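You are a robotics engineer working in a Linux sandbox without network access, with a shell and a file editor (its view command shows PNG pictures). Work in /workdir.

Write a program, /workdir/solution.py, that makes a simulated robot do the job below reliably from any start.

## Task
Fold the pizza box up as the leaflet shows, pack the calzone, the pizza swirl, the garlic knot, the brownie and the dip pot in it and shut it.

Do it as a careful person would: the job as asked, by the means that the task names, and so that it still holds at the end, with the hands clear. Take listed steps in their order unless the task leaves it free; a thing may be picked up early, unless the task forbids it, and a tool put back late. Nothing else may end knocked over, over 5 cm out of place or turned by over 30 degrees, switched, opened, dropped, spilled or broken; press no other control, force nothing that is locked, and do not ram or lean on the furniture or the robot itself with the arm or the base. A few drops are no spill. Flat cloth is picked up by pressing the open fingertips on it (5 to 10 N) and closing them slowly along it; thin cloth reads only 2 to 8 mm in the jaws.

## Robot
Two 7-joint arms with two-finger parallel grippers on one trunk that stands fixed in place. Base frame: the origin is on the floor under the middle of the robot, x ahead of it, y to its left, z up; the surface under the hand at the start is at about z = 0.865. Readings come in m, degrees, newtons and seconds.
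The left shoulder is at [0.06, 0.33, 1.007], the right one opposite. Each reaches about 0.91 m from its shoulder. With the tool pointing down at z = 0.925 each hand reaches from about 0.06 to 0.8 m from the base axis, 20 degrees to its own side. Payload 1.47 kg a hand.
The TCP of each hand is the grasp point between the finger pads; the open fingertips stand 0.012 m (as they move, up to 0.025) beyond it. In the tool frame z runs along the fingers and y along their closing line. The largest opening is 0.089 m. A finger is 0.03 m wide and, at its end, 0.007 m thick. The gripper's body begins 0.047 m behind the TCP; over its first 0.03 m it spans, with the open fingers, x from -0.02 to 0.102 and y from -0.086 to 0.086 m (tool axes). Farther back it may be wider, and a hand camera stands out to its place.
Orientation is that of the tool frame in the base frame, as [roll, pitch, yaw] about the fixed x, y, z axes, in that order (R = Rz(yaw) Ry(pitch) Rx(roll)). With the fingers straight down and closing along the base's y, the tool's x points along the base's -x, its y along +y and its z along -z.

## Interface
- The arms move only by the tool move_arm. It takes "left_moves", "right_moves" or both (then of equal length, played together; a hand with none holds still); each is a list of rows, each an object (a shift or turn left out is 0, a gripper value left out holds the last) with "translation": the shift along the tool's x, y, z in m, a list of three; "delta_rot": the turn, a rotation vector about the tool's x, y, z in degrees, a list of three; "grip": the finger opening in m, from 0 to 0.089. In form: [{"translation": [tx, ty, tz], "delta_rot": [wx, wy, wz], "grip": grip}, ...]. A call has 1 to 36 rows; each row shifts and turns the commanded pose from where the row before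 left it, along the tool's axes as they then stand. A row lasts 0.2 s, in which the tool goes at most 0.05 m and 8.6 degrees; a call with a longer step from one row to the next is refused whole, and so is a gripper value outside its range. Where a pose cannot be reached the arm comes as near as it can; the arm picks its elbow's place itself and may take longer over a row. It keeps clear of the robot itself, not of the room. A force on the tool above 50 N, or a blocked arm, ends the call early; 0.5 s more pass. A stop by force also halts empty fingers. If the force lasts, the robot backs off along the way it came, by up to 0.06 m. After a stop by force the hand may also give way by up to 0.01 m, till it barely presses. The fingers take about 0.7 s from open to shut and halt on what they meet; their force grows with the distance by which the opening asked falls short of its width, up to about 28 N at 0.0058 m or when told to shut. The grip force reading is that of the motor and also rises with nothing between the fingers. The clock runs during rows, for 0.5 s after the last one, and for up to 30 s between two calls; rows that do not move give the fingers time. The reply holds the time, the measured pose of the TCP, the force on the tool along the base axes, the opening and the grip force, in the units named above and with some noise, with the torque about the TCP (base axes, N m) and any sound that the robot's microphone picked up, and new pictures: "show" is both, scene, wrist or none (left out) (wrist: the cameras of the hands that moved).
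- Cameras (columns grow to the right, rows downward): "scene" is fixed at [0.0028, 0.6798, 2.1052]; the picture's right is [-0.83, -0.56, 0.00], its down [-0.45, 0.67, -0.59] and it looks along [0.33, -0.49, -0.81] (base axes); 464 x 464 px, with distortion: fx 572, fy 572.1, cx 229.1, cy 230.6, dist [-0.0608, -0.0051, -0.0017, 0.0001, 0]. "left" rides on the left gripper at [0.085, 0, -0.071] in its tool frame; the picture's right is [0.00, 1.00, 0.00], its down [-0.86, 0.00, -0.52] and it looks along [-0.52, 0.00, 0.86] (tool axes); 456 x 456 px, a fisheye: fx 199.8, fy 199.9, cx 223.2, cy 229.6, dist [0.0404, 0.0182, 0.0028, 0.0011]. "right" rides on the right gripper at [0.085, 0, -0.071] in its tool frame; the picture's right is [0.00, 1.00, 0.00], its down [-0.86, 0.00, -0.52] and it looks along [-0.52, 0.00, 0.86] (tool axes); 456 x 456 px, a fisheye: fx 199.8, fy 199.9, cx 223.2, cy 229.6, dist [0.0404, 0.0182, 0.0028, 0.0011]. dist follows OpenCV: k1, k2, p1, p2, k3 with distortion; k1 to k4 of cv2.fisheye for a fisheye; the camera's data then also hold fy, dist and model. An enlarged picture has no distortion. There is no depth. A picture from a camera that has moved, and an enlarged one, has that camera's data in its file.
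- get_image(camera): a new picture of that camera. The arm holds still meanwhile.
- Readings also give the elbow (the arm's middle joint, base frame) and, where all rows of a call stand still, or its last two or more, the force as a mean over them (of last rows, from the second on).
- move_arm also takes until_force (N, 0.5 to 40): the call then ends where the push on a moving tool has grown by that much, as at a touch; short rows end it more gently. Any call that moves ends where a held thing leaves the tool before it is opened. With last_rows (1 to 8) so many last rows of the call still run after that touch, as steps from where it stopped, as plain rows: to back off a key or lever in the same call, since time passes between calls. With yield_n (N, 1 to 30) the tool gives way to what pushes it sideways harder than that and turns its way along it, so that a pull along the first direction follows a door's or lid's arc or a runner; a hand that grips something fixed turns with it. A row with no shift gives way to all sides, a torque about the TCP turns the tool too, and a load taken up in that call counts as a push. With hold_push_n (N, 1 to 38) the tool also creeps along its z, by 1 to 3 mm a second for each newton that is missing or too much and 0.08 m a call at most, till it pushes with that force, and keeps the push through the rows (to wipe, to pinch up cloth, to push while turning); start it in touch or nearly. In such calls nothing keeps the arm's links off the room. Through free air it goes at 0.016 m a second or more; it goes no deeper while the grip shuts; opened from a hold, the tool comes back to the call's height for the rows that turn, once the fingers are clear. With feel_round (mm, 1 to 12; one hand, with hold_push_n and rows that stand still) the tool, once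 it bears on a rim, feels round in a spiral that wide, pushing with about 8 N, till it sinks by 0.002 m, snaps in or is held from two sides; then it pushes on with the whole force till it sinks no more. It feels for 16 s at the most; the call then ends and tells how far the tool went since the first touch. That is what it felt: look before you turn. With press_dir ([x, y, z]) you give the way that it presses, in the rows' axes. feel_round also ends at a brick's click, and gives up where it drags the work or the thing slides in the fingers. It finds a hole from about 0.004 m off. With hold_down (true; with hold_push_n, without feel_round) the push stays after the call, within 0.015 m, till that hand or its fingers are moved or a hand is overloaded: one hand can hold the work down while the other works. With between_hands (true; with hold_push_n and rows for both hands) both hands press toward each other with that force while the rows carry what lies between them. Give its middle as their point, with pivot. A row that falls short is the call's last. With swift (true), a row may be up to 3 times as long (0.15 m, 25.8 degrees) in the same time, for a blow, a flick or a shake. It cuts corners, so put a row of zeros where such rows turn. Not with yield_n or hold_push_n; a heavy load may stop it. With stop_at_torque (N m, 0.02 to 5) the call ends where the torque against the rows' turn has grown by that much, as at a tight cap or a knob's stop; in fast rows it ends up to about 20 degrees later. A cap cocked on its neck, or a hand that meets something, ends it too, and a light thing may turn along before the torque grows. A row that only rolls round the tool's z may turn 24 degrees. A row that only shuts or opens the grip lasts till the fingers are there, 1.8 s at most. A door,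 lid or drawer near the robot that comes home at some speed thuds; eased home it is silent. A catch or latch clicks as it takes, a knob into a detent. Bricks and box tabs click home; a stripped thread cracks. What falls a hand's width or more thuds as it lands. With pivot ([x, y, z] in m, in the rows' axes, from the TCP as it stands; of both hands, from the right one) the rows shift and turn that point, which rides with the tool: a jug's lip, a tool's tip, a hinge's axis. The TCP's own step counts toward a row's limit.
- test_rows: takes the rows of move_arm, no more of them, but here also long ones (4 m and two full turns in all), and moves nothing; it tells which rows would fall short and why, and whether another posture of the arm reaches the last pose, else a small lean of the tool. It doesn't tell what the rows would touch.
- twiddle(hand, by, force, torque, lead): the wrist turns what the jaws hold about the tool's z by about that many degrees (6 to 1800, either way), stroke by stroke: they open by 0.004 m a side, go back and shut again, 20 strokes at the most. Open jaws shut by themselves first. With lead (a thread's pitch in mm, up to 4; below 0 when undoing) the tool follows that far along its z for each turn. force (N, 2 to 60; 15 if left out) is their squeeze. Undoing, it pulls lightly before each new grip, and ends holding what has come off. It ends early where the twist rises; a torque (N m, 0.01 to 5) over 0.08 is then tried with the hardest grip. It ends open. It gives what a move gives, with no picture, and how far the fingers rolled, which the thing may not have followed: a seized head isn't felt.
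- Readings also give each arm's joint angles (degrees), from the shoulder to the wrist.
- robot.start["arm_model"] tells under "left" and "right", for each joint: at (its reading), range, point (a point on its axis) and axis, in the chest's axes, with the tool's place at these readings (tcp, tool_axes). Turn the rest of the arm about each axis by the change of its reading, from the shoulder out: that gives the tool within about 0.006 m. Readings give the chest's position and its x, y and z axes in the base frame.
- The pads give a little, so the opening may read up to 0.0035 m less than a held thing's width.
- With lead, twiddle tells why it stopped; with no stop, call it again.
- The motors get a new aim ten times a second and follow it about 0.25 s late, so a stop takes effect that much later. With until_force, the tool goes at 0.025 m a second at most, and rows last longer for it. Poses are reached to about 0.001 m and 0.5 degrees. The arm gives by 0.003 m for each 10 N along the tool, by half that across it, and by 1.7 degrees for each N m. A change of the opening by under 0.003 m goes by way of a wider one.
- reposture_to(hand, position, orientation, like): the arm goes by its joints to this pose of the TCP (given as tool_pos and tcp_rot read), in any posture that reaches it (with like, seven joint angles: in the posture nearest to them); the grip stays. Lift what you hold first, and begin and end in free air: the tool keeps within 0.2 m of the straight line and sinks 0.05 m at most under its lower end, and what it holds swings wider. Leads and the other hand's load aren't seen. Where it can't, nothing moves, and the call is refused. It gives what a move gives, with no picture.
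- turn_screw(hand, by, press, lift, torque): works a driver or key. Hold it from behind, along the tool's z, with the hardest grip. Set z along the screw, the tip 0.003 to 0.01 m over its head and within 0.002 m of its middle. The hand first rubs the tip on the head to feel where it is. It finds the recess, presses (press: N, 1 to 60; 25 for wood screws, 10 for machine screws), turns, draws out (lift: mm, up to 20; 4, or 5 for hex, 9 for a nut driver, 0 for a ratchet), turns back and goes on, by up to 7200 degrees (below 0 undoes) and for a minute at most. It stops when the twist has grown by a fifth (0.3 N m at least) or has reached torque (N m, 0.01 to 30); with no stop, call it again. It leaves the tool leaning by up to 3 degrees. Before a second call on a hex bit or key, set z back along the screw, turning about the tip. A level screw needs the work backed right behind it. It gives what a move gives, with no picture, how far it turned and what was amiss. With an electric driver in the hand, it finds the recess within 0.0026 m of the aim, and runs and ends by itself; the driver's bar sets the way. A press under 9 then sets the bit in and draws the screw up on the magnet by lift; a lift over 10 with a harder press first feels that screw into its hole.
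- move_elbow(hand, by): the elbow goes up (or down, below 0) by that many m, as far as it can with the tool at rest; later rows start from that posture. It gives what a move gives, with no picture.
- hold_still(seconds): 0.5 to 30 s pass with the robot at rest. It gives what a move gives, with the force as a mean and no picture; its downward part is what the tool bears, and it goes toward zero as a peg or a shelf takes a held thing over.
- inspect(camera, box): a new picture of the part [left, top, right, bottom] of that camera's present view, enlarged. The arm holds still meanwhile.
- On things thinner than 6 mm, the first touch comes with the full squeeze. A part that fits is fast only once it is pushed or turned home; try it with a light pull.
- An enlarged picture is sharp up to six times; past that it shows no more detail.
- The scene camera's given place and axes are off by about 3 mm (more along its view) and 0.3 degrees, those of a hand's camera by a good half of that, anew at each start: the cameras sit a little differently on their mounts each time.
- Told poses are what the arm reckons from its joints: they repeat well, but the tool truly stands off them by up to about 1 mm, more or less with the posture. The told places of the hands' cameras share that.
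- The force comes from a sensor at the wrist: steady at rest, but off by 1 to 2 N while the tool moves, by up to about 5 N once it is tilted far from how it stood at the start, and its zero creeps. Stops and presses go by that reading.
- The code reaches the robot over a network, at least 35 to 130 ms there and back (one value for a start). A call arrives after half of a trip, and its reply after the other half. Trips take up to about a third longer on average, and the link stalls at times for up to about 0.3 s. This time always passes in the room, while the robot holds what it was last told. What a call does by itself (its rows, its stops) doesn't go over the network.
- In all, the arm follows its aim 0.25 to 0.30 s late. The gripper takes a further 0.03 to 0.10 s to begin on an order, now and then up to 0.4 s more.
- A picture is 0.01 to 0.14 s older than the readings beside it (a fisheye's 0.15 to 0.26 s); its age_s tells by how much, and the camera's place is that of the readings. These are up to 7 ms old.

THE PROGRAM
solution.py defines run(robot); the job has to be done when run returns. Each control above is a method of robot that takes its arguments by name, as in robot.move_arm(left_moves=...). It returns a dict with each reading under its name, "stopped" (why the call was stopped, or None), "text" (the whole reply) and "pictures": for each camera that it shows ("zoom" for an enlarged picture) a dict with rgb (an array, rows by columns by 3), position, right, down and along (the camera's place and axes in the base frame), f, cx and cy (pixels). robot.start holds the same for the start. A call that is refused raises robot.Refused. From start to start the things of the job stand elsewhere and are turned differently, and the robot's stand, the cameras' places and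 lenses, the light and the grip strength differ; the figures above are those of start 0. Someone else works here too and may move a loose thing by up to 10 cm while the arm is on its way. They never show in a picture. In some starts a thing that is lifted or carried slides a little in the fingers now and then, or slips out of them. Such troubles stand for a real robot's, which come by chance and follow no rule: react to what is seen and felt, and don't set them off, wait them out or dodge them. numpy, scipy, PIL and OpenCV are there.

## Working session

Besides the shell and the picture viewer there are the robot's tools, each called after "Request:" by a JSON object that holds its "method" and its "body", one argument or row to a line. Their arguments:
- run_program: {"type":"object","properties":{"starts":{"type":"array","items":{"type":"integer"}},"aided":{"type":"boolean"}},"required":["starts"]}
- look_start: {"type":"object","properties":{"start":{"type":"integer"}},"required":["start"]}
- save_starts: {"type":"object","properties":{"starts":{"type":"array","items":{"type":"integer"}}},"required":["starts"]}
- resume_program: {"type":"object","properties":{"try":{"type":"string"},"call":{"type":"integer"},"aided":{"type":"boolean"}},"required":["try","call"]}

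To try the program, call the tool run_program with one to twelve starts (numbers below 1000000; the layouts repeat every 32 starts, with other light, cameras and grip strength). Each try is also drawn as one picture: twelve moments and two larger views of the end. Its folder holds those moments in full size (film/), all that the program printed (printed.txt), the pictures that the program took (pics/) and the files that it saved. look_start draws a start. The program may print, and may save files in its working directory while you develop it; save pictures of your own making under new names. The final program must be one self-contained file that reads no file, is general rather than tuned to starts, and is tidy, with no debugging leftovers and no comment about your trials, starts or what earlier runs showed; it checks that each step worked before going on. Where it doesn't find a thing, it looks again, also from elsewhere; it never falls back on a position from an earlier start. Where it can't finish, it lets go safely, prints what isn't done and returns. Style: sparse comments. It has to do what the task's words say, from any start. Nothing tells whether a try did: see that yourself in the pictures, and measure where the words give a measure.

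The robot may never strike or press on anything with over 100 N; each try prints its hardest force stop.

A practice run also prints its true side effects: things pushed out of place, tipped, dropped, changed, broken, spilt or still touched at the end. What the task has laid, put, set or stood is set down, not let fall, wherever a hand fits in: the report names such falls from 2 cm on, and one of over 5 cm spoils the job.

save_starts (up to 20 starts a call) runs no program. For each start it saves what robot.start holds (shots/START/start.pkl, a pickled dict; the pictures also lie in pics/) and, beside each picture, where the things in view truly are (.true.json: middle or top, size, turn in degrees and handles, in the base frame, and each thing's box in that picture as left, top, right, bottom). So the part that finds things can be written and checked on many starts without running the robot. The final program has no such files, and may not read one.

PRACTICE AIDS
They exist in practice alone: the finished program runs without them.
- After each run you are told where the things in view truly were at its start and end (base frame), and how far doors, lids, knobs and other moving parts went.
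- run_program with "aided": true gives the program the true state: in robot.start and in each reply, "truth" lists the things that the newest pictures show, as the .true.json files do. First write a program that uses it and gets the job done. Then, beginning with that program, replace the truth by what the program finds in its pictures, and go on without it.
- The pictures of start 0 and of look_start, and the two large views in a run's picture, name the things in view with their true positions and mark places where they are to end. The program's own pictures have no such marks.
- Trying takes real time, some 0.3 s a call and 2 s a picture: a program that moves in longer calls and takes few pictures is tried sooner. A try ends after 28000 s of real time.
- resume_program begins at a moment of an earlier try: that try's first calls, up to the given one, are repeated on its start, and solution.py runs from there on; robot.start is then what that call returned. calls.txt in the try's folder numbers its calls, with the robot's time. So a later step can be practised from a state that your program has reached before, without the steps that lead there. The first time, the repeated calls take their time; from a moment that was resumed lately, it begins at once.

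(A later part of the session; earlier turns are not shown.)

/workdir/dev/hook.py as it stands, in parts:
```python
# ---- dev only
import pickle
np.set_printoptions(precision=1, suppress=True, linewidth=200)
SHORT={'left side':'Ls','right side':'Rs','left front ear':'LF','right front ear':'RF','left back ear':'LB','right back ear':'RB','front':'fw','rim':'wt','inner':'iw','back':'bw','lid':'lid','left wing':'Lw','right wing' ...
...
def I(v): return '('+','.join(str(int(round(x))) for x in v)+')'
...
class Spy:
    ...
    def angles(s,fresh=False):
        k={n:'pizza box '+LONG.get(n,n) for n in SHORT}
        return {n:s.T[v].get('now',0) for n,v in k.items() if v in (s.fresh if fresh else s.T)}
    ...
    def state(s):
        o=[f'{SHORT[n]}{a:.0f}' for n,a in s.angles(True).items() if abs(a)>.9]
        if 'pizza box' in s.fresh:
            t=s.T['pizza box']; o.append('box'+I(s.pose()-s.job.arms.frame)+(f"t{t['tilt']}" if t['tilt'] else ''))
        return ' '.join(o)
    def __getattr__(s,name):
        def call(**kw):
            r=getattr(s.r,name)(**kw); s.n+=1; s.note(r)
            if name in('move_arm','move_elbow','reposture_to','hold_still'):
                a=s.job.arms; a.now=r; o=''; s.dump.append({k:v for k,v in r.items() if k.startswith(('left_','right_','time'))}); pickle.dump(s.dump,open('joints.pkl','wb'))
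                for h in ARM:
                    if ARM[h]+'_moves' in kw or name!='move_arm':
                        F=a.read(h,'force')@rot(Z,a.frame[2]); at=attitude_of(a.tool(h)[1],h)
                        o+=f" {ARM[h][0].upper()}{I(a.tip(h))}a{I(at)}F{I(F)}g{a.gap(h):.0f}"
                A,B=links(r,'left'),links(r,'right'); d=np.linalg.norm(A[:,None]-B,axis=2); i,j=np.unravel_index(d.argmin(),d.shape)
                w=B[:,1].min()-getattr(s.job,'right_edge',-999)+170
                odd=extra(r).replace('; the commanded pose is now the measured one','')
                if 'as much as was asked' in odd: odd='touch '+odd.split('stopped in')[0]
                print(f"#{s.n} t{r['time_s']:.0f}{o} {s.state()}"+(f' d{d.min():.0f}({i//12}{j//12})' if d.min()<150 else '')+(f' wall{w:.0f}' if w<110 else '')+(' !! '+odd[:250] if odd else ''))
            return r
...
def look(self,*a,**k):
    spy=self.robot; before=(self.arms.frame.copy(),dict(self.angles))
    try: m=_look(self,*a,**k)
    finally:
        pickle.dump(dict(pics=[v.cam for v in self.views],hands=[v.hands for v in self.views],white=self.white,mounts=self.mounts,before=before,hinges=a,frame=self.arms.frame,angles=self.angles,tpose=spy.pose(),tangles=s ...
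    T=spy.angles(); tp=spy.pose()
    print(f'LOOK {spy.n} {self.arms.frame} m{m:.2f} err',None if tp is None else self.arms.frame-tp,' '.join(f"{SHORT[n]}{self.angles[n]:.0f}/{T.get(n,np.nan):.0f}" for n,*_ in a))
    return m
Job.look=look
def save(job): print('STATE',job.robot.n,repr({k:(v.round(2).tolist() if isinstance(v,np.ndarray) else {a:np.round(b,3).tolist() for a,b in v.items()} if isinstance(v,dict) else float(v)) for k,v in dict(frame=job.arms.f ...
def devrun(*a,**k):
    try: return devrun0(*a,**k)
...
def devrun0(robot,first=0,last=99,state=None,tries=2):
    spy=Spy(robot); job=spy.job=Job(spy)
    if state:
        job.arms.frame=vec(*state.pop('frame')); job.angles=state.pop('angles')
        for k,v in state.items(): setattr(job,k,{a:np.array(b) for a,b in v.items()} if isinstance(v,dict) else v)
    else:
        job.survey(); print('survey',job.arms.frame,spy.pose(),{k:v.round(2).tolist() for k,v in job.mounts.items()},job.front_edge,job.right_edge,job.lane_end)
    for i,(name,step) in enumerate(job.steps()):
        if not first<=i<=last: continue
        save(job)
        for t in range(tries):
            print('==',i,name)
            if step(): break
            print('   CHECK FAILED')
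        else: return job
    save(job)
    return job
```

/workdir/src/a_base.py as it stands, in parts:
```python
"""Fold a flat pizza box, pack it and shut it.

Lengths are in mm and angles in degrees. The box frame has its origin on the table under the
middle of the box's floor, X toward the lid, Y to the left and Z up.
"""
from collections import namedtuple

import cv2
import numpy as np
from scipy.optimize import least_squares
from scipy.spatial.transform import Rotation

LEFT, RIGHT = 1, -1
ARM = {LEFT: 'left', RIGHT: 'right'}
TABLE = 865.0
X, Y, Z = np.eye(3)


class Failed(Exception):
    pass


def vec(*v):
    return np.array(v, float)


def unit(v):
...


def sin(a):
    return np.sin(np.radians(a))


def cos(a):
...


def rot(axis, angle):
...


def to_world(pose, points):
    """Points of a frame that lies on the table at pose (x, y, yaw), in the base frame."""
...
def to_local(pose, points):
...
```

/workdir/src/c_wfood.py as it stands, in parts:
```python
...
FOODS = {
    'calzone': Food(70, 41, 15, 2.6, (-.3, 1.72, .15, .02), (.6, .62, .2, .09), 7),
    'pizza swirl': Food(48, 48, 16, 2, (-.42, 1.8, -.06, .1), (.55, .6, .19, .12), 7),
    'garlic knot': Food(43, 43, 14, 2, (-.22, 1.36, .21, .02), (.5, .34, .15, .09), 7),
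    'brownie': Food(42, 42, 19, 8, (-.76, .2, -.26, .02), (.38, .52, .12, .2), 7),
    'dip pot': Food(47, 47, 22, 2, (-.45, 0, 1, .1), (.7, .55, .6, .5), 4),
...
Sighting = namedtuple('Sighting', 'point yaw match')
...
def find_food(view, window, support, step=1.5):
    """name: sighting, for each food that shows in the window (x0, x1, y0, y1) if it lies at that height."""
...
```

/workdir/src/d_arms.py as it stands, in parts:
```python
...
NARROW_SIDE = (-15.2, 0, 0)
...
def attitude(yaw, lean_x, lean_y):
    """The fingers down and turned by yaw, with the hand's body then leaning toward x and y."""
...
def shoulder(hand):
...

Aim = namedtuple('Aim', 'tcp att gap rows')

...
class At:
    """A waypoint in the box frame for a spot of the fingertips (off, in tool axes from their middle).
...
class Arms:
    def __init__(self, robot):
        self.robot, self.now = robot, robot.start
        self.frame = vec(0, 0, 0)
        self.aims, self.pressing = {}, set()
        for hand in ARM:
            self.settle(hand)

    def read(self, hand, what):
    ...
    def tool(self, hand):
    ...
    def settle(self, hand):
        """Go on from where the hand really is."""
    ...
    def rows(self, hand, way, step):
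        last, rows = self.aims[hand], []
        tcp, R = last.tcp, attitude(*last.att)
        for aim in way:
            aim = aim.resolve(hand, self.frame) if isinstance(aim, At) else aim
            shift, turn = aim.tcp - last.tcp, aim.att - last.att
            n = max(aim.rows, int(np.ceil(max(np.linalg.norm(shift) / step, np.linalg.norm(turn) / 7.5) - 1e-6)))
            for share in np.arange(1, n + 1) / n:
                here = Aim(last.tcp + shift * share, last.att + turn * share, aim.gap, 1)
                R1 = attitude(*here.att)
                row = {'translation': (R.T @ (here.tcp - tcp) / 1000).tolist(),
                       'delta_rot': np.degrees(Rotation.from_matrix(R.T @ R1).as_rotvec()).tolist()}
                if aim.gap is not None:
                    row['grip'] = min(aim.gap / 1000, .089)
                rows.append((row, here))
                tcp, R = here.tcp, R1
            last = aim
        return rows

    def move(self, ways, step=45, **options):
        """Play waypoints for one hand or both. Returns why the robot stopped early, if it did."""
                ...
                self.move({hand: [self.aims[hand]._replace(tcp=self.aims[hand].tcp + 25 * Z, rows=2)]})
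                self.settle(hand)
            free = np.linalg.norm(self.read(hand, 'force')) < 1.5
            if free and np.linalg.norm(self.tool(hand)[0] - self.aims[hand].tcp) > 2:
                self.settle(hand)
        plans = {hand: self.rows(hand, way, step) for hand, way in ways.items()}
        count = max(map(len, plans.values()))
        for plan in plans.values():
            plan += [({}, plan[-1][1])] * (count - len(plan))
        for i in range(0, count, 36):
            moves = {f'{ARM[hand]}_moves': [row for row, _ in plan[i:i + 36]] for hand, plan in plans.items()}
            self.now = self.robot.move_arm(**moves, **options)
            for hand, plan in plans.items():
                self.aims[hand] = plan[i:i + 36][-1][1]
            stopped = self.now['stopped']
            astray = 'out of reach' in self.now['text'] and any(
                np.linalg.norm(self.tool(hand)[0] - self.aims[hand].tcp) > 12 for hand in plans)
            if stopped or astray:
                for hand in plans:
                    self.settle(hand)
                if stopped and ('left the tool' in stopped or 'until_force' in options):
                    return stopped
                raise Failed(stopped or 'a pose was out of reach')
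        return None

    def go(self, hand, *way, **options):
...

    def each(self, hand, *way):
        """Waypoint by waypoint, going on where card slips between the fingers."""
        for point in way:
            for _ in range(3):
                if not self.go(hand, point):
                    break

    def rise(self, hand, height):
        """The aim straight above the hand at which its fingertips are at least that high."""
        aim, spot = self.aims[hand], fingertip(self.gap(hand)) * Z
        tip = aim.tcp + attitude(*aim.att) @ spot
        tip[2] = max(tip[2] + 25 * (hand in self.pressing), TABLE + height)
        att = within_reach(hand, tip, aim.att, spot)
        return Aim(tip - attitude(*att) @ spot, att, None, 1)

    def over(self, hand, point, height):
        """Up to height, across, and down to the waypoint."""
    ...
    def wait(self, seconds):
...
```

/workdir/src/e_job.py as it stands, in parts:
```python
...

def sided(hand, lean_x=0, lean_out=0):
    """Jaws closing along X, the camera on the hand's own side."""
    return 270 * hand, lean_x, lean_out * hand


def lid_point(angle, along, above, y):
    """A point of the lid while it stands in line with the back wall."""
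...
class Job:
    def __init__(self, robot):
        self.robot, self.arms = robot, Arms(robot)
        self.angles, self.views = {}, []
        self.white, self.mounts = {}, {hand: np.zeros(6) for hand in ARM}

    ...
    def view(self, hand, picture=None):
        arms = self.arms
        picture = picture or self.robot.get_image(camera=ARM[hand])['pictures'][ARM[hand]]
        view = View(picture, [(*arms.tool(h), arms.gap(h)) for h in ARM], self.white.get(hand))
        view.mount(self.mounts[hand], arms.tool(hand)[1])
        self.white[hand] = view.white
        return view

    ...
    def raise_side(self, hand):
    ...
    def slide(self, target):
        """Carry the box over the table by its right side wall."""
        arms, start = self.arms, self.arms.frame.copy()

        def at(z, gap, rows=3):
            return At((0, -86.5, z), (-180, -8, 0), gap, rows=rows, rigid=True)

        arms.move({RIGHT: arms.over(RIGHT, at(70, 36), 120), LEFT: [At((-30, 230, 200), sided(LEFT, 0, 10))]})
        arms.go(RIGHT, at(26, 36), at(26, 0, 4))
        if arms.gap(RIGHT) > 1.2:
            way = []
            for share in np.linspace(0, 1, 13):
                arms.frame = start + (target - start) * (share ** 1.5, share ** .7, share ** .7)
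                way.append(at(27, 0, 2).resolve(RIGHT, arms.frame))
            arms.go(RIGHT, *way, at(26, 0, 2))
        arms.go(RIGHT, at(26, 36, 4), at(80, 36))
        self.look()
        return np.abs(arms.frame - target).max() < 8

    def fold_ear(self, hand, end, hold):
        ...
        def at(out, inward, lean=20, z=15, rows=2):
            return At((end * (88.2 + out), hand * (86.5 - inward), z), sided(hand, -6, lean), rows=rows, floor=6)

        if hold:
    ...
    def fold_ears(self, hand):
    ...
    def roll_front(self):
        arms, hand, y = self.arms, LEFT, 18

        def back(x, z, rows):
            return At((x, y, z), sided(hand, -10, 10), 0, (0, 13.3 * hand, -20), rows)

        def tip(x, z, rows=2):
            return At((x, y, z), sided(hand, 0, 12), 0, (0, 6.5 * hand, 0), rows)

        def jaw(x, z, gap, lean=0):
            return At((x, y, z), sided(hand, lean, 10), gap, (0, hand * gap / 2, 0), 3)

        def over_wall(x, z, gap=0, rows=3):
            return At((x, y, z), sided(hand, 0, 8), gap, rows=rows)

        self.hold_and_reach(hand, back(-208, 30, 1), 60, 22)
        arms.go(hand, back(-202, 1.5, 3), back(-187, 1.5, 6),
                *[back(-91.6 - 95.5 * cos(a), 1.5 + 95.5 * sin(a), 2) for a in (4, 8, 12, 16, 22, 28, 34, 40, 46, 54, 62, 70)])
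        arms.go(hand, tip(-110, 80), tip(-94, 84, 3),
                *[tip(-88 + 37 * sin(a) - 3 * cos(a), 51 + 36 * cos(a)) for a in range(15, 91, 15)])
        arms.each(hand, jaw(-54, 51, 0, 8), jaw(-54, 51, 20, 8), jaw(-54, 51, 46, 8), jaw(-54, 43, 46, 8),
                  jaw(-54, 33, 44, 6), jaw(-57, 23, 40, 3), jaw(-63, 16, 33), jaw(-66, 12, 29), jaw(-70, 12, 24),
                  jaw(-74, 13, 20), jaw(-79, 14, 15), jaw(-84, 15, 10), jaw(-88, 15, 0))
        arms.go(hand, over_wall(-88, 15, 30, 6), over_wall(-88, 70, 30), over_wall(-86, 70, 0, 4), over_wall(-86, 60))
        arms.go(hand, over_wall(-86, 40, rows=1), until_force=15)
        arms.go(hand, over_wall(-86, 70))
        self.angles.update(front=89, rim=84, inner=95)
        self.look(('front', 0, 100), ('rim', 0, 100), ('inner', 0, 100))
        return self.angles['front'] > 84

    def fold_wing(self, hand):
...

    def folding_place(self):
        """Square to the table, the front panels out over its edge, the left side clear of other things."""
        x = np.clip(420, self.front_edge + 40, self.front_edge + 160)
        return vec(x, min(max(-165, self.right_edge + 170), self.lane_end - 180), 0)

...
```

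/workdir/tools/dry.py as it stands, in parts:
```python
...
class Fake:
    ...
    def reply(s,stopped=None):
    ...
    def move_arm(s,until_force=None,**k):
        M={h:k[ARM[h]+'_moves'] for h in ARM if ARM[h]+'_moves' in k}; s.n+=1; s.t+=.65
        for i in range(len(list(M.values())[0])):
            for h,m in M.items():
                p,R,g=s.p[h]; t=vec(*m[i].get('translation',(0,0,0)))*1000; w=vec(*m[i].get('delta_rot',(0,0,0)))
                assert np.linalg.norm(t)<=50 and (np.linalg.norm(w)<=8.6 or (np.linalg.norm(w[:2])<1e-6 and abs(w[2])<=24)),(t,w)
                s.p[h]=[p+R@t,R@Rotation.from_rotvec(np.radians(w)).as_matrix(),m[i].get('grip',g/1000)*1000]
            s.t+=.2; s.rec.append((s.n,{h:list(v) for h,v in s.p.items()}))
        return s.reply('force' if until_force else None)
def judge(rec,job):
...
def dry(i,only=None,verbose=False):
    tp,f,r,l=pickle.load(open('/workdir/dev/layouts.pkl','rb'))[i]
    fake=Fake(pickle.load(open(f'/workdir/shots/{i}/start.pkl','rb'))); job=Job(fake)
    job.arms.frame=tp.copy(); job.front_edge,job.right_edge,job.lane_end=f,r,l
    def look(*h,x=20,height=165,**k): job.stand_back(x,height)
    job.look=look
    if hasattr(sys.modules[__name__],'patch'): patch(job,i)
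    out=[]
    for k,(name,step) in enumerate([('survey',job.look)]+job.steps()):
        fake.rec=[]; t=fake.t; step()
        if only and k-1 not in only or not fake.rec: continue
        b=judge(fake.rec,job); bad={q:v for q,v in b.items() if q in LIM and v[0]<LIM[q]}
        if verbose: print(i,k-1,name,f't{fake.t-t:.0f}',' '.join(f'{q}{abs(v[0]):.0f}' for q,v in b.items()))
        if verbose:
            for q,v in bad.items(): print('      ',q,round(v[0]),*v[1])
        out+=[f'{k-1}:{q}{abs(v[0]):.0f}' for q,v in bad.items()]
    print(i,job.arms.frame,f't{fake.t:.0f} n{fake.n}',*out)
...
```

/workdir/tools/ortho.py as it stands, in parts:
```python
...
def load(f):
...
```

```bash
cd /workdir && python3 - <<'E'
p='src/e_job.py'; s=open(p).read()

# ears: the right hand leans ahead at the front ear, away from its own shoulder
s=s.replace("""            return At((end * (88.2 + out), hand * (86.5 - inward), z), sided(hand, -6, lean), rows=rows, floor=6)
""","""            ahead = np.interp(inward, (5, 35), (14, -6)) if end < 0 and hand == RIGHT else -6
            return At((end * (88.2 + out), hand * (86.5 - inward), z), sided(hand, ahead, lean), rows=rows, floor=6)
""")
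s=s.replace("sided(hand, -10, 10), 0, (0, 13.3 * hand, -20)","sided(hand, -10, 16), 0, (0, 13.3 * hand, -20)")

s=s.replace("""        arms, start = self.arms, self.arms.frame.copy()

        def at(z, gap, rows=3):""","""        arms, start = self.arms, self.arms.frame.copy()
        if (np.abs(target - start) < (14, 14, 5)).all():
            return True

        def at(z, gap, rows=3):""")
s=s.replace("return np.abs(arms.frame - target).max() < 8","return (np.abs(target - arms.frame) < (14, 14, 5)).all()")

s=s.replace("""        arms = self.arms

        def wing(angle, gap=0, above=20, rows=2):
            return At(lid_point(angle, 130, above, -82.2), (-180, 6 - angle, 0), gap, rows=rows, rigid=True)
""","""        arms = self.arms
        lean = np.interp(arms.frame[0], (440, 530), (24, 2))

        def wing(angle, gap=0, above=22, rows=2):
            return At(lid_point(angle, 115, above, -82.2), (-180, lean - angle, 0), gap, rows=rows, rigid=True)
""")

a=s.index("    def folding_place")
s=s[:a]+'''    def place(self, out, room):
        """A pose square to the table, at least so far in from its front edge and so far from other things."""
        x = np.clip(425, self.front_edge + out, self.front_edge + 160)
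        return vec(x, min(max(-175, self.right_edge + 215), self.lane_end - room), 0)

    # Packing

    def spy(self, hand, middle, support=BOARD, span=150):
        """Note the food that a hand's camera shows round a point of the base frame."""
        view = self.view(hand)
        window = (max(middle[0] - span, self.front_edge - 10), min(middle[0] + span, self.front_edge + 330),
                  middle[1] - span, middle[1] + span)
        found = find_food(view, window, support)
        self.food.update(found)
        return view, found

    def search(self, name):
        arms = self.arms
        self.park(RIGHT)
        for y in (self.lane_end + 170, arms.frame[1] + 30, self.lane_end + 340, self.lane_end + 40):
            spot = vec(self.front_edge + 50, y, TABLE + 185)
            arms.go(LEFT, arms.rise(LEFT, 150), At(to_local(arms.frame, spot), (180, 0, 0), 80))
            if name in self.spy(LEFT, spot + 100 * X, span=260)[1]:
                return
        raise Failed(f'the {name} is not to be seen')

    def park(self, hand, beyond=0):
        spot = (-10, -235, 200) if hand == RIGHT else (-60, max(beyond, 0) + 310, 220)
        if np.linalg.norm(self.arms.tip(hand) - spot) > 60:
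            self.arms.go(hand, self.arms.rise(hand, 150), At(spot, (180 * hand, 0, 0), 60))

    def grasp_yaw(self, name):
        """The hand's yaw (box frame, near 180) at which its fingers have the most room beside a food."""
        frame, food = self.arms.frame, FOODS[name]
        middle = to_local(frame, self.food[name].point)
        others = [to_local(frame, seen.point) for other, seen in self.food.items() if other != name]
        period = 180 if food.length > food.width else 90 if food.shape > 2 else 15
        first = (self.food[name].yaw - frame[2]) % period if period > 15 else 0

        def merit(yaw):
            pads = [middle + rot(Z, yaw) @ vec(x, y * (food.width / 2 + 14), 0) for x in (-12, 12) for y in (-1, 1)]
            gaps = [np.linalg.norm((pad - other)[:2]) - 30 for pad in pads for other in others]
            gaps += [abs(np.abs(pad[:2]).max() - 87) - 9 for pad in pads]
            return min(*gaps, 5) - abs(yaw - 180) / 30

        return max(90 + (np.arange(first, 180, period) - 90) % 180, key=merit)

    def aim_at(self, hand, name):
        """Look from straight above and from over the jaws. Gives the food's foot and the hand's attitude."""
        arms, food = self.arms, FOODS[name]
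        for _ in range(4):
            att = (self.grasp_yaw(name) - 360 * (hand == RIGHT), 0, 0)
            rough = to_local(arms.frame, self.food[name].point)
            arms.go(hand, arms.rise(hand, 90), At((*rough[:2], 105), att, food.width + 30, (85, 0, 0)))
            above, first = self.spy(hand, self.food[name].point)
            if name not in first:
                break
            att = (self.grasp_yaw(name) - 360 * (hand == RIGHT), 0, 0)
            rough = to_local(arms.frame, first[name].point)
            arms.go(hand, At((*rough[:2], 72), att, food.width + 30))
            aslant, second = self.spy(hand, first[name].point, span=90)
            if name in second:
                point, miss = crossing(above.eye, first[name].point, aslant.eye, second[name].point)
                foot = to_local(arms.frame, point) - food.height * Z
                turned = (first[name].yaw - second[name].yaw + 45) % 90 - 45 if food.shape > 2 else 0
                if miss < 5 and -8 < foot[2] < 28 and abs(turned) < 15:
                    return foot, att
        self.food.pop(name)
        return None

    def holds(self, hand):
        return self.arms.read(hand, 'finger_force') > .7

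    def pick(self, hand, name, foot, att):
        """Close on a food in small steps, no harder than it takes to lift it."""
        arms, food = self.arms, FOODS[name]
        low, wide = max(foot[2], 0) + 4, food.width + 13

        def at(z, gap, rows=2):
            return At((*foot[:2], z), att, gap, rows=rows)

        arms.go(hand, at(low + 28, wide))
        if arms.go(hand, at(low, wide), until_force=3, step=4):
            low = arms.tip(hand)[2] + 3
            if low > foot[2] + 14:
                arms.go(hand, at(75, wide))
                return None
        gap = food.width - food.squeeze
        arms.each(hand, [at(low, g) for g in gap + 3.3 * np.arange(4, -1, -1)])
        if arms.read(hand, 'finger_force') < 1.5:
            gap -= 3.3
            arms.each(hand, [at(low, gap)])
        if self.holds(hand):
            return low - max(foot[2], 0), gap
        arms.go(hand, at(low, wide, 3), at(75, wide))
        return None

    def pack(self, name):
        arms, food = self.arms, FOODS[name]
        if name not in self.food:
            self.search(name)
        slot, start = vec(*SLOTS[name], 3), to_local(arms.frame, self.food[name].point)
        hand = min(ARM, key=lambda h: max(560, *[np.linalg.norm((to_world(arms.frame, p) - shoulder(h))[:2]) - 60 * h
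                                                 for p in (start, slot)]) - h)
        self.park(-hand, start[1])
        aimed = self.aim_at(hand, name)
        held = aimed and self.pick(hand, name, *aimed)
        if not held:
            return False
        (foot, att), (grip_height, gap) = aimed, held
        turned = sided(hand) if food.length > food.width else (180 * hand, 0, 0)

        def at(point, z, att=turned, gap=gap, rows=1):
            return At((*point[:2], z + grip_height), att, gap, rows=rows)

        def carry(*way, **options):
            arms.go(hand, *way, **options)
            return self.holds(hand)

        outside = np.abs(foot[:2]).max() > 100
        gate = slot + (foot - slot) * min(1, (135 - slot[1]) / max(foot[1] - slot[1], 1e-6))
        safe = carry(at(foot, max(foot[2], 0) + 10, att, rows=3)) and carry(at(foot, 41, att), at(gate, 41), step=28)
        if safe and outside:
            self.glance(hand)
            safe = carry(at(gate, 55, rows=2), at(slot, 55), step=25)
        safe = safe and carry(at(slot, 30, rows=2))
        if safe:
            arms.go(hand, at(slot, 2.5), until_force=3, step=4)
            z = arms.tip(hand)[2] - grip_height
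            arms.each(hand, [at(slot, z + 1, gap=food.width + 7, rows=4), at(slot, 70, gap=food.width + 7, rows=4)])
        else:
            arms.each(hand, [arms.rise(hand, 90)])
        self.food.pop(name)
        return self.lies_in_box(hand, name) and safe

    def glance(self, hand):
        """Check with one camera, from where it is, that the box has not been moved."""
        views = [self.view(hand)]
        pose, match = fit_pose(views, self.angles, self.arms.frame, 6, 2)
        if match < .4:
            pose, match = fit_pose(views, self.angles, self.arms.frame, 130, 32)
        if match >= .4 and np.abs(pose - self.arms.frame).max() > 3:
            self.arms.frame = pose

    def lies_in_box(self, hand, name):
        """Whether a food lies where neither the flap nor the wings will meet it."""
        arms, food = self.arms, FOODS[name]
        arms.go(hand, arms.rise(hand, 110), At((-70, 0, 125), (180 * hand, 0, 0), 80))
        self.glance(hand)
        seen = self.spy(hand, arms.frame, 3)[1].get(name)
        if seen is None:
            return False
        x, y, _ = to_local(arms.frame, seen.point)
        half = np.abs(rot(Z, seen.yaw - arms.frame[2])[:2, :2]) @ (food.length - food.width, 0) / 2 + food.width / 2
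        return x - half[0] > -74 and x + half[0] < 88 and abs(y) + half[1] < 77

    # Shutting

    def shut(self):
        """The right hand draws the lid over; the left one holds the box and then tucks the flap in."""
        arms, y = self.arms, -30

        def wall(z, gap, rows=3):
            return At((-88.2, 25 + .47 * z, z), (90, 0, 25), gap, rows=rows, rigid=True)

        def hook(angle, out=0):
            point = vec(*lid_point(angle, 220.4, -1.5, y)) + out * X
            return At(point, (-180, -8 * (90 - angle) / 60, -10), 0, (-15.2, 0, -18), 2)

        def top(angle, along, rows=2):
            point = 91.6 - along * cos(angle) + 1.5 * sin(angle), y, 50.2 + along * sin(angle) + 1.5 * cos(angle)
            return At(point, (-180, 0, -12), 0, NARROW_SIDE, rows)

        def stop(x, z):
            return At((x, 0, z), (0, -25, 0), 70, NARROW_SIDE, 3)

        def tuck(x, z):
            return At((x, 20, z), (0, -10, 20), 0, NARROW_SIDE, 3)

        rest = int(self.angles['back'])
        arms.move({LEFT: arms.over(LEFT, wall(80, 22), 130), RIGHT: [arms.rise(RIGHT, 200), hook(75, 60)]})
        arms.go(LEFT, wall(32, 22), wall(32, 0))
        arms.go(RIGHT, *arms.over(RIGHT, hook(rest, 25), 200), *[hook(a) for a in np.linspace(rest, 86, 8)], top(88, 140))
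        arms.wait(3)
        arms.go(RIGHT, *[top(t, 140, 1) for t in (98, 108, 118)])
        arms.each(LEFT, [wall(32, 22), wall(75, 22), At((-150, 40, 80), (0, -15, 15), 70), stop(-110, 35), stop(-93.5, 35)])
        arms.go(RIGHT, *[top(t, 140, 1) for t in (108, 98)], top(85, 110), top(70, 105), top(60, 100), top(50, 95),
                top(42, 90), top(36, 85), top(30, 80), top(25, 65, 3), top(20, 50, 3))
        arms.go(LEFT, stop(-122, 40), tuck(-125, 80), *[tuck(*p) for p in ((-108, 80), (-104, 78), (-97, 71), (-88, 63), (-76, 57))])
        arms.go(RIGHT, top(24, 70, 3), *[top(t, 80, 3) for t in (18, 12, 6)], top(2, 80))
        arms.go(LEFT, tuck(-110, 62), tuck(-130, 120))
        arms.go(RIGHT, top(-1.5, 80, 3))
        arms.wait(6)
        arms.go(RIGHT, top(10, 80, 6), top(40, 95, 3))
        self.angles.update(back=88, lid=92, flap=86)
        self.look(('back', 60, 95), ('lid', 0, 100), height=200)
        return self.angles['back'] + self.angles['lid'] > 174

    def steps(self):
        return [
            ('raise the right side', lambda: self.raise_side(RIGHT)),
            ('make room on the left', lambda: self.slide(self.place(40, 180))),
            ('raise the left side', lambda: self.raise_side(LEFT)),
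            ('turn the left ears in', lambda: self.fold_ears(LEFT)),
            ('turn the right ears in', lambda: self.fold_ears(RIGHT)),
            ("bring the front wall to the table's edge", lambda: self.slide(self.place(40, 115))),
            ('square the sides', self.square_sides),
            ('roll the front wall over', self.roll_front),
            ('crease the right wing', lambda: self.fold_wing(RIGHT)),
            ('crease the left wing', lambda: self.fold_wing(LEFT)),
            ('slide the box onto the table', lambda: self.slide(self.place(108, 115))),
            ('raise the lid and turn its flap in', self.raise_lid),
            *[(f'pack the {name}', lambda name=name: self.pack(name)) for name in FOODS],
            ('shut the lid', self.shut),
        ]

'''
s=s.replace("self.angles, self.views = {}, []","self.angles, self.views, self.food = {}, [], {}")
s=s.replace("""def sided(""","""BOARD = 12
SLOTS = {'calzone': (4, 0), 'pizza swirl': (55, -36), 'garlic knot': (-45, -36), 'brownie': (-45, 36), 'dip pot': (55, 36)}


def sided(""",1)
s=s.replace("""        arms.each(hand, jaw(-54, 51, 0, 8), jaw(-54, 51, 20, 8), jaw(-54, 51, 46, 8), jaw(-54, 43, 46, 8),
                  jaw(-54, 33, 44, 6), jaw(-57, 23, 40, 3), jaw(-63, 16, 33), jaw(-66, 12, 29), jaw(-70, 12, 24),
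                  jaw(-74, 13, 20), jaw(-79, 14, 15), jaw(-84, 15, 10), jaw(-88, 15, 0))
""","""        arms.each(hand, [jaw(-54, 51, 0, 8), jaw(-54, 51, 20, 8), jaw(-54, 51, 46, 8), jaw(-54, 43, 46, 8),
                         jaw(-54, 33, 44, 6), jaw(-57, 23, 40, 3), jaw(-63, 16, 33), jaw(-66, 12, 29), jaw(-70, 12, 24),
                         jaw(-74, 13, 20), jaw(-79, 14, 15), jaw(-84, 15, 10), jaw(-88, 15, 0)])
""")
s=s.replace("arms.each(","arms.insist(")
open(p,'w').write(s)

p='src/d_arms.py'; s=open(p).read()
a=s.index("    def each"); b=s.index("    def rise")
s=s[:a]+'''    def insist(self, hand, way):
        """Go through the waypoints even where the robot stops because something slips in the fingers."""
        way = list(way)
        for _ in range(len(way) + 3):
            if not self.go(hand, *way):
                return
            del way[:self.passed[hand]]

'''+s[b:]
s=s.replace("Aim = namedtuple('Aim', 'tcp att gap rows')","Aim = namedtuple('Aim', 'tcp att gap rows')")
s=s.replace("        for aim in way:\n            aim = aim.resolve","        for index, aim in enumerate(way):\n            aim = aim.resolve").replace("rows.append((row, here))","rows.append((row, here, index))")
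s=s.replace("plan += [({}, plan[-1][1])] * (count - len(plan))","plan += [({}, *plan[-1][1:])] * (count - len(plan))").replace("[row for row, _ in plan[i:i + 36]]","[row for row, _, _ in plan[i:i + 36]]")
s=s.replace("""                for hand in plans:
                    self.settle(hand)
                if stopped and""","""                row = re.search(r'in row (\\d+)', stopped or '')
                for hand, plan in plans.items():
                    self.settle(hand)
                    self.passed[hand] = plan[min(i + int(row[1]) - 1, count - 1) if row else i][2]
                if stopped and""")
s=s.replace("self.aims, self.pressing = {}, set()","self.aims, self.passed, self.pressing = {}, {}, set()")
open(p,'w').write(s)
p='src/a_base.py'; s=open(p).read()
s=s.replace("from collections","import re\nfrom collections"); open(p,'w').write(s)

p='src/c_wfood.py'; s=open(p).read()
s+='''
def crossing(eye_a, point_a, eye_b, point_b):
    """The point of the first line of sight that is nearest to the second, and how far the two miss each other."""
    a, b = np.linalg.lstsq(np.c_[point_a - eye_a, eye_b - point_b], eye_b - eye_a, rcond=None)[0]
    on_a, on_b = eye_a + a * (point_a - eye_a), eye_b + b * (point_b - eye_b)
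    return on_a, np.linalg.norm(on_a - on_b)

'''
open(p,'w').write(s)

# dev: log to a file, more truth
p='dev/hook.py'; s=open(p).read()
s=s.replace("import pickle\n","import pickle,builtins\ndef print(*a): builtins.print(*a,file=open('log.txt','a'))\n",1)
s=s.replace("        return ' '.join(o)\n","""        if getattr(s,'item',None) in s.fresh:
            t=s.T[s.item]; o.append(s.item[:3]+I(to_local(s.job.arms.frame,vec(*t['centre'])*1000))+(f"t{t['tilt']}" if t['tilt'] else ''))
        return ' '.join(o if not getattr(s,'item',None) else o[-2:])
""")
s=s.replace('g{a.gap(h):.0f}"','g{a.gap(h):.0f}"+(f"f{a.read(h,\'finger_force\'):.1f}" if getattr(s,"item",None) else "")')
s=s.replace("            print('==',i,name)\n","            print('==',i,name); spy.item=name[9:] if name.startswith('pack') else None\n")
s=s.replace("def save(job)","""_spy=Job.spy
def spy_(self,hand,*a,**k):
    v,F=_spy(self,hand,*a,**k); T=self.robot.T
    pickle.dump(dict(pic=v.cam,hands=v.hands,white=v.white,mount=self.mounts[hand],hand=hand,T=T,a=a,k=k,frame=self.arms.frame,angles=self.angles),open(f'spy{self.robot.n:03d}.pkl','wb'))
    print('SPY',self.robot.n,*[f"{n[:3]}{f.match:.2f}"+(I(f.point[:2]-vec(*T[n]['centre'][:2])*1000) if n in T else '') for n,f in F.items()])
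    return v,F
Job.spy=spy_
_aim=Job.aim_at
def aim_(self,hand,name):
    r=_aim(self,hand,name); print('AIM',r); return r
Job.aim_at=aim_
_fp=fit_pose
def fit_pose(views,angles,pose,span=12,turn=4):
    r=_fp(views,angles,pose,span,turn)
    if len(views)==1 and angles: print('GLANCE',span,r[0]-pose,f'{r[1]:.2f}')
    return r
def save(job)""")
s=s.replace("    save(job)\n    return job","    save(job); print('END',{n:(I(to_local(spy.pose(),vec(*spy.T[n]['centre'])*1000)),spy.T[n]['tilt']) for n in FOODS if n in spy.T},{SHORT[k]:round(v) for k,v in spy.angles().items()})\n    return job")
open(p,'w').write(s)
E
cat > log <<'E'
#!/bin/bash
# ./log run [grep pattern] [width] [tail]
for d in /workdir/runs/${1}*; do echo $d; grep -v '^STATE' $d/log.txt | grep -E "${2:-.}" | cut -c1-${3:-230} | tail -${4:-999}; done
E
cat > /tmp/p.py <<'E'
import sys; sys.argv=['x']
exec(open('/workdir/tools/dry.py').read().split("if __name__")[0])
E
python3 - <<'E'
p='/workdir/tools/dry.py'; s=open(p).read()
s=s.replace("    if hasattr(sys.modules[__name__],'patch'): patch(job,i)\n","""    import json; T={}
    for c in ('scene','left'): T.update({t['name']:t for t in json.load(open(f'/workdir/shots/{i}/pics/000_{c}.true.json'))['things']})
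    class V: pass
    def spy(hand,middle,support=12,span=150):
        F={n:Sighting(vec(*T[n]['centre'][:2],0)*1000+Z*(TABLE+12+FOODS[n].height),T[n]['yaw']%180,1) for n in FOODS}
        job.food.update(F); v=V(); tcp,R=job.arms.tool(hand); v.eye=tcp+R@vec(85,0,-71); job.used=hand; return v,F
    job.spy=spy; job.glance=lambda h:None
""").replace("return s.reply('force' if until_force else None)","return s.reply(None)").replace("out+=[f'{k-1}:{q}{abs(v[0]):.0f}' for q,v in bad.items()]","out+=[f'{k-1}:{q}{abs(v[0]):.0f}' for q,v in bad.items() if not(q=='low' and name.startswith('pack'))]+([ARM[job.used][0].upper()+f'{-b[\"lean\"][0]:.0f}'] if name.startswith('pack') else [])")
open(p,'w').write(s)
E
python3 tools/dry.py '[0]' ; python3 tools/dry.py '[5,7,9,12,20,22,23,27,28,30,31]'
```

```text
0 -1 survey t9 arm243 hand66 handarm171 near413 far550 j676 lean4 leaflet308 low234 yaw10 wall99
0 0 raise the right side t33 arm140 hand33 handarm97 near313 far550 j635 lean22 leaflet341 low60 yaw46 wall74
0 1 make room on the left t18 arm215 hand93 handarm139 near306 far518 j643 lean10 leaflet311 low94 yaw46 wall89
0 2 raise the left side t33 arm140 hand33 handarm97 near314 far518 j644 lean22 leaflet381 low60 yaw50 wall107
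0 3 turn the left ears in t28 arm136 hand17 handarm81 near249 far556 j624 lean22 leaflet268 low60 yaw50 wall110
0 4 turn the right ears in t28 arm136 hand17 handarm94 near208 far518 j636 lean24 leaflet268 low55 yaw50 wall25
       near 208 40 [-0. 45. 34.] [-116.  -64.   38.]
       wall 25 43 [ -0.  45. 102.] [-116.  -44.  126.]
0 6 square the sides t7 arm203 hand87 handarm128 near279 far518 j650 lean6 leaflet381 low101 yaw50 wall88
0 7 roll the front wall over t34 arm153 hand12 handarm68 near326 far518 j620 lean22 leaflet341 low29 yaw50 wall115
       low 29 49 [-201.   19.    3.] [ 60. -45.  34.]
0 8 crease the right wing t35 arm140 hand33 handarm100 near430 far613 j648 lean22 leaflet193 low60 yaw50 wall115
0 9 crease the left wing t34 arm140 hand33 handarm100 near499 far617 j656 lean22 leaflet193 low60 yaw50 wall130
0 11 raise the lid and turn its flap in t41 arm159 hand46 handarm116 near275 far653 j611 lean85 leaflet91 low60 yaw48 wall88
       far -653 -1 77 [10. 45. 34.] [217. -82.  84.]
       j6 11 -1 85 [ 76. 155. 243.] [ 70. -82. 132.]
0 12 pack the calzone t31 arm235 hand98 handarm125 near303 far563 j652 lean4 leaflet345 low77 yaw50 wall88
0 13 pack the pizza swirl t23 arm209 hand85 handarm97 near351 far608 j651 lean0 leaflet287 low76 yaw140 wall88
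0 14 pack the garlic knot t22 arm202 hand81 handarm90 near290 far552 j652 lean0 leaflet352 low77 yaw140 wall88
0 15 pack the brownie t22 arm242 hand116 handarm137 near274 far531 j654 lean0 leaflet352 low77 yaw129 wall88
0 16 pack the dip pot t23 arm242 hand116 handarm137 near323 far558 j651 lean0 leaflet287 low76 yaw140 wall88
0 17 shut the lid t56 arm168 hand31 handarm95 near348 far628 j628 lean25 leaflet35 low64 yaw30 wall88
0 [ 425. -130.    0.] t479 n161 4:near208 4:wall25 7:low29 11:far653 11:j611 L4 L0 L0 L0 L0
5 [402. -83.   0.] t491 n166 3:near220 4:near193 4:wall45 5:wall23 6:wall13 7:low29 11:far641 11:wall13 L4 Lnan Lnan Lnan Lnan 17:leaflet6
7 [ 402. -138.    0.] t476 n161 4:near188 4:wall18 7:low29 11:j611 L4 L0 L0 L0 L0 17:leaflet5
9 [425. -89.   0.] t474 n161 3:near224 4:near216 4:wall24 7:low29 11:far661 L4 Lnan Lnan Lnan Lnan
12 [ 495. -253.    0.] t515 n174 4:near218 7:low29 11:far648 11:j69 R8 Rnan Rnan Rnan Rnan
20 [ 402. -175.    0.] t492 n166 0:near205 1:near232 4:near194 7:low29 11:j611 L4 L2 L0 L0 L0 17:leaflet5
22 [ 399. -175.    0.] t496 n168 4:near188 7:low29 11:j611 L4 Rnan Lnan Lnan Lnan 17:leaflet4
23 [ 493. -215.    0.] t517 n173 4:near212 7:low29 11:far650 11:j610 L7 L18 R3 L1 L10
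27 [ 446. -209.    0.] t523 n175 4:near211 7:low29 11:far659 11:j611 R4 Rnan Lnan Lnan Rnan
28 [ 447. -224.    0.] t517 n174 4:near213 7:low29 11:far658 11:j69 L4 Rnan Rnan Lnan Rnan
30 [ 540. -175.    0.] t512 n171 7:low29 11:far653 11:j69 L8 L18 L5 L0 L8
31 [425. -84.   0.] t478 n161 3:near221 4:near218 4:wall29 7:low29 11:far662 L4 L0 L0 L0 L0/workdir/tools/dry.py:53: RuntimeWarning: invalid value encountered in arccos
  low('lean',-np.degrees(np.arccos(-P[h][1][2,2])),(h,*info))
```

```bash
cd /workdir && ls && wc -l src/*
```

```text
__pycache__
dev
last
log
mk
pics
runs
shots
solution.py
src
start0
tools
view
   51 src/a_base.py
  102 src/b_model.py
  195 src/c_vision.py
   88 src/c_wfood.py
  180 src/d_arms.py
  448 src/e_job.py
 1064 total
```

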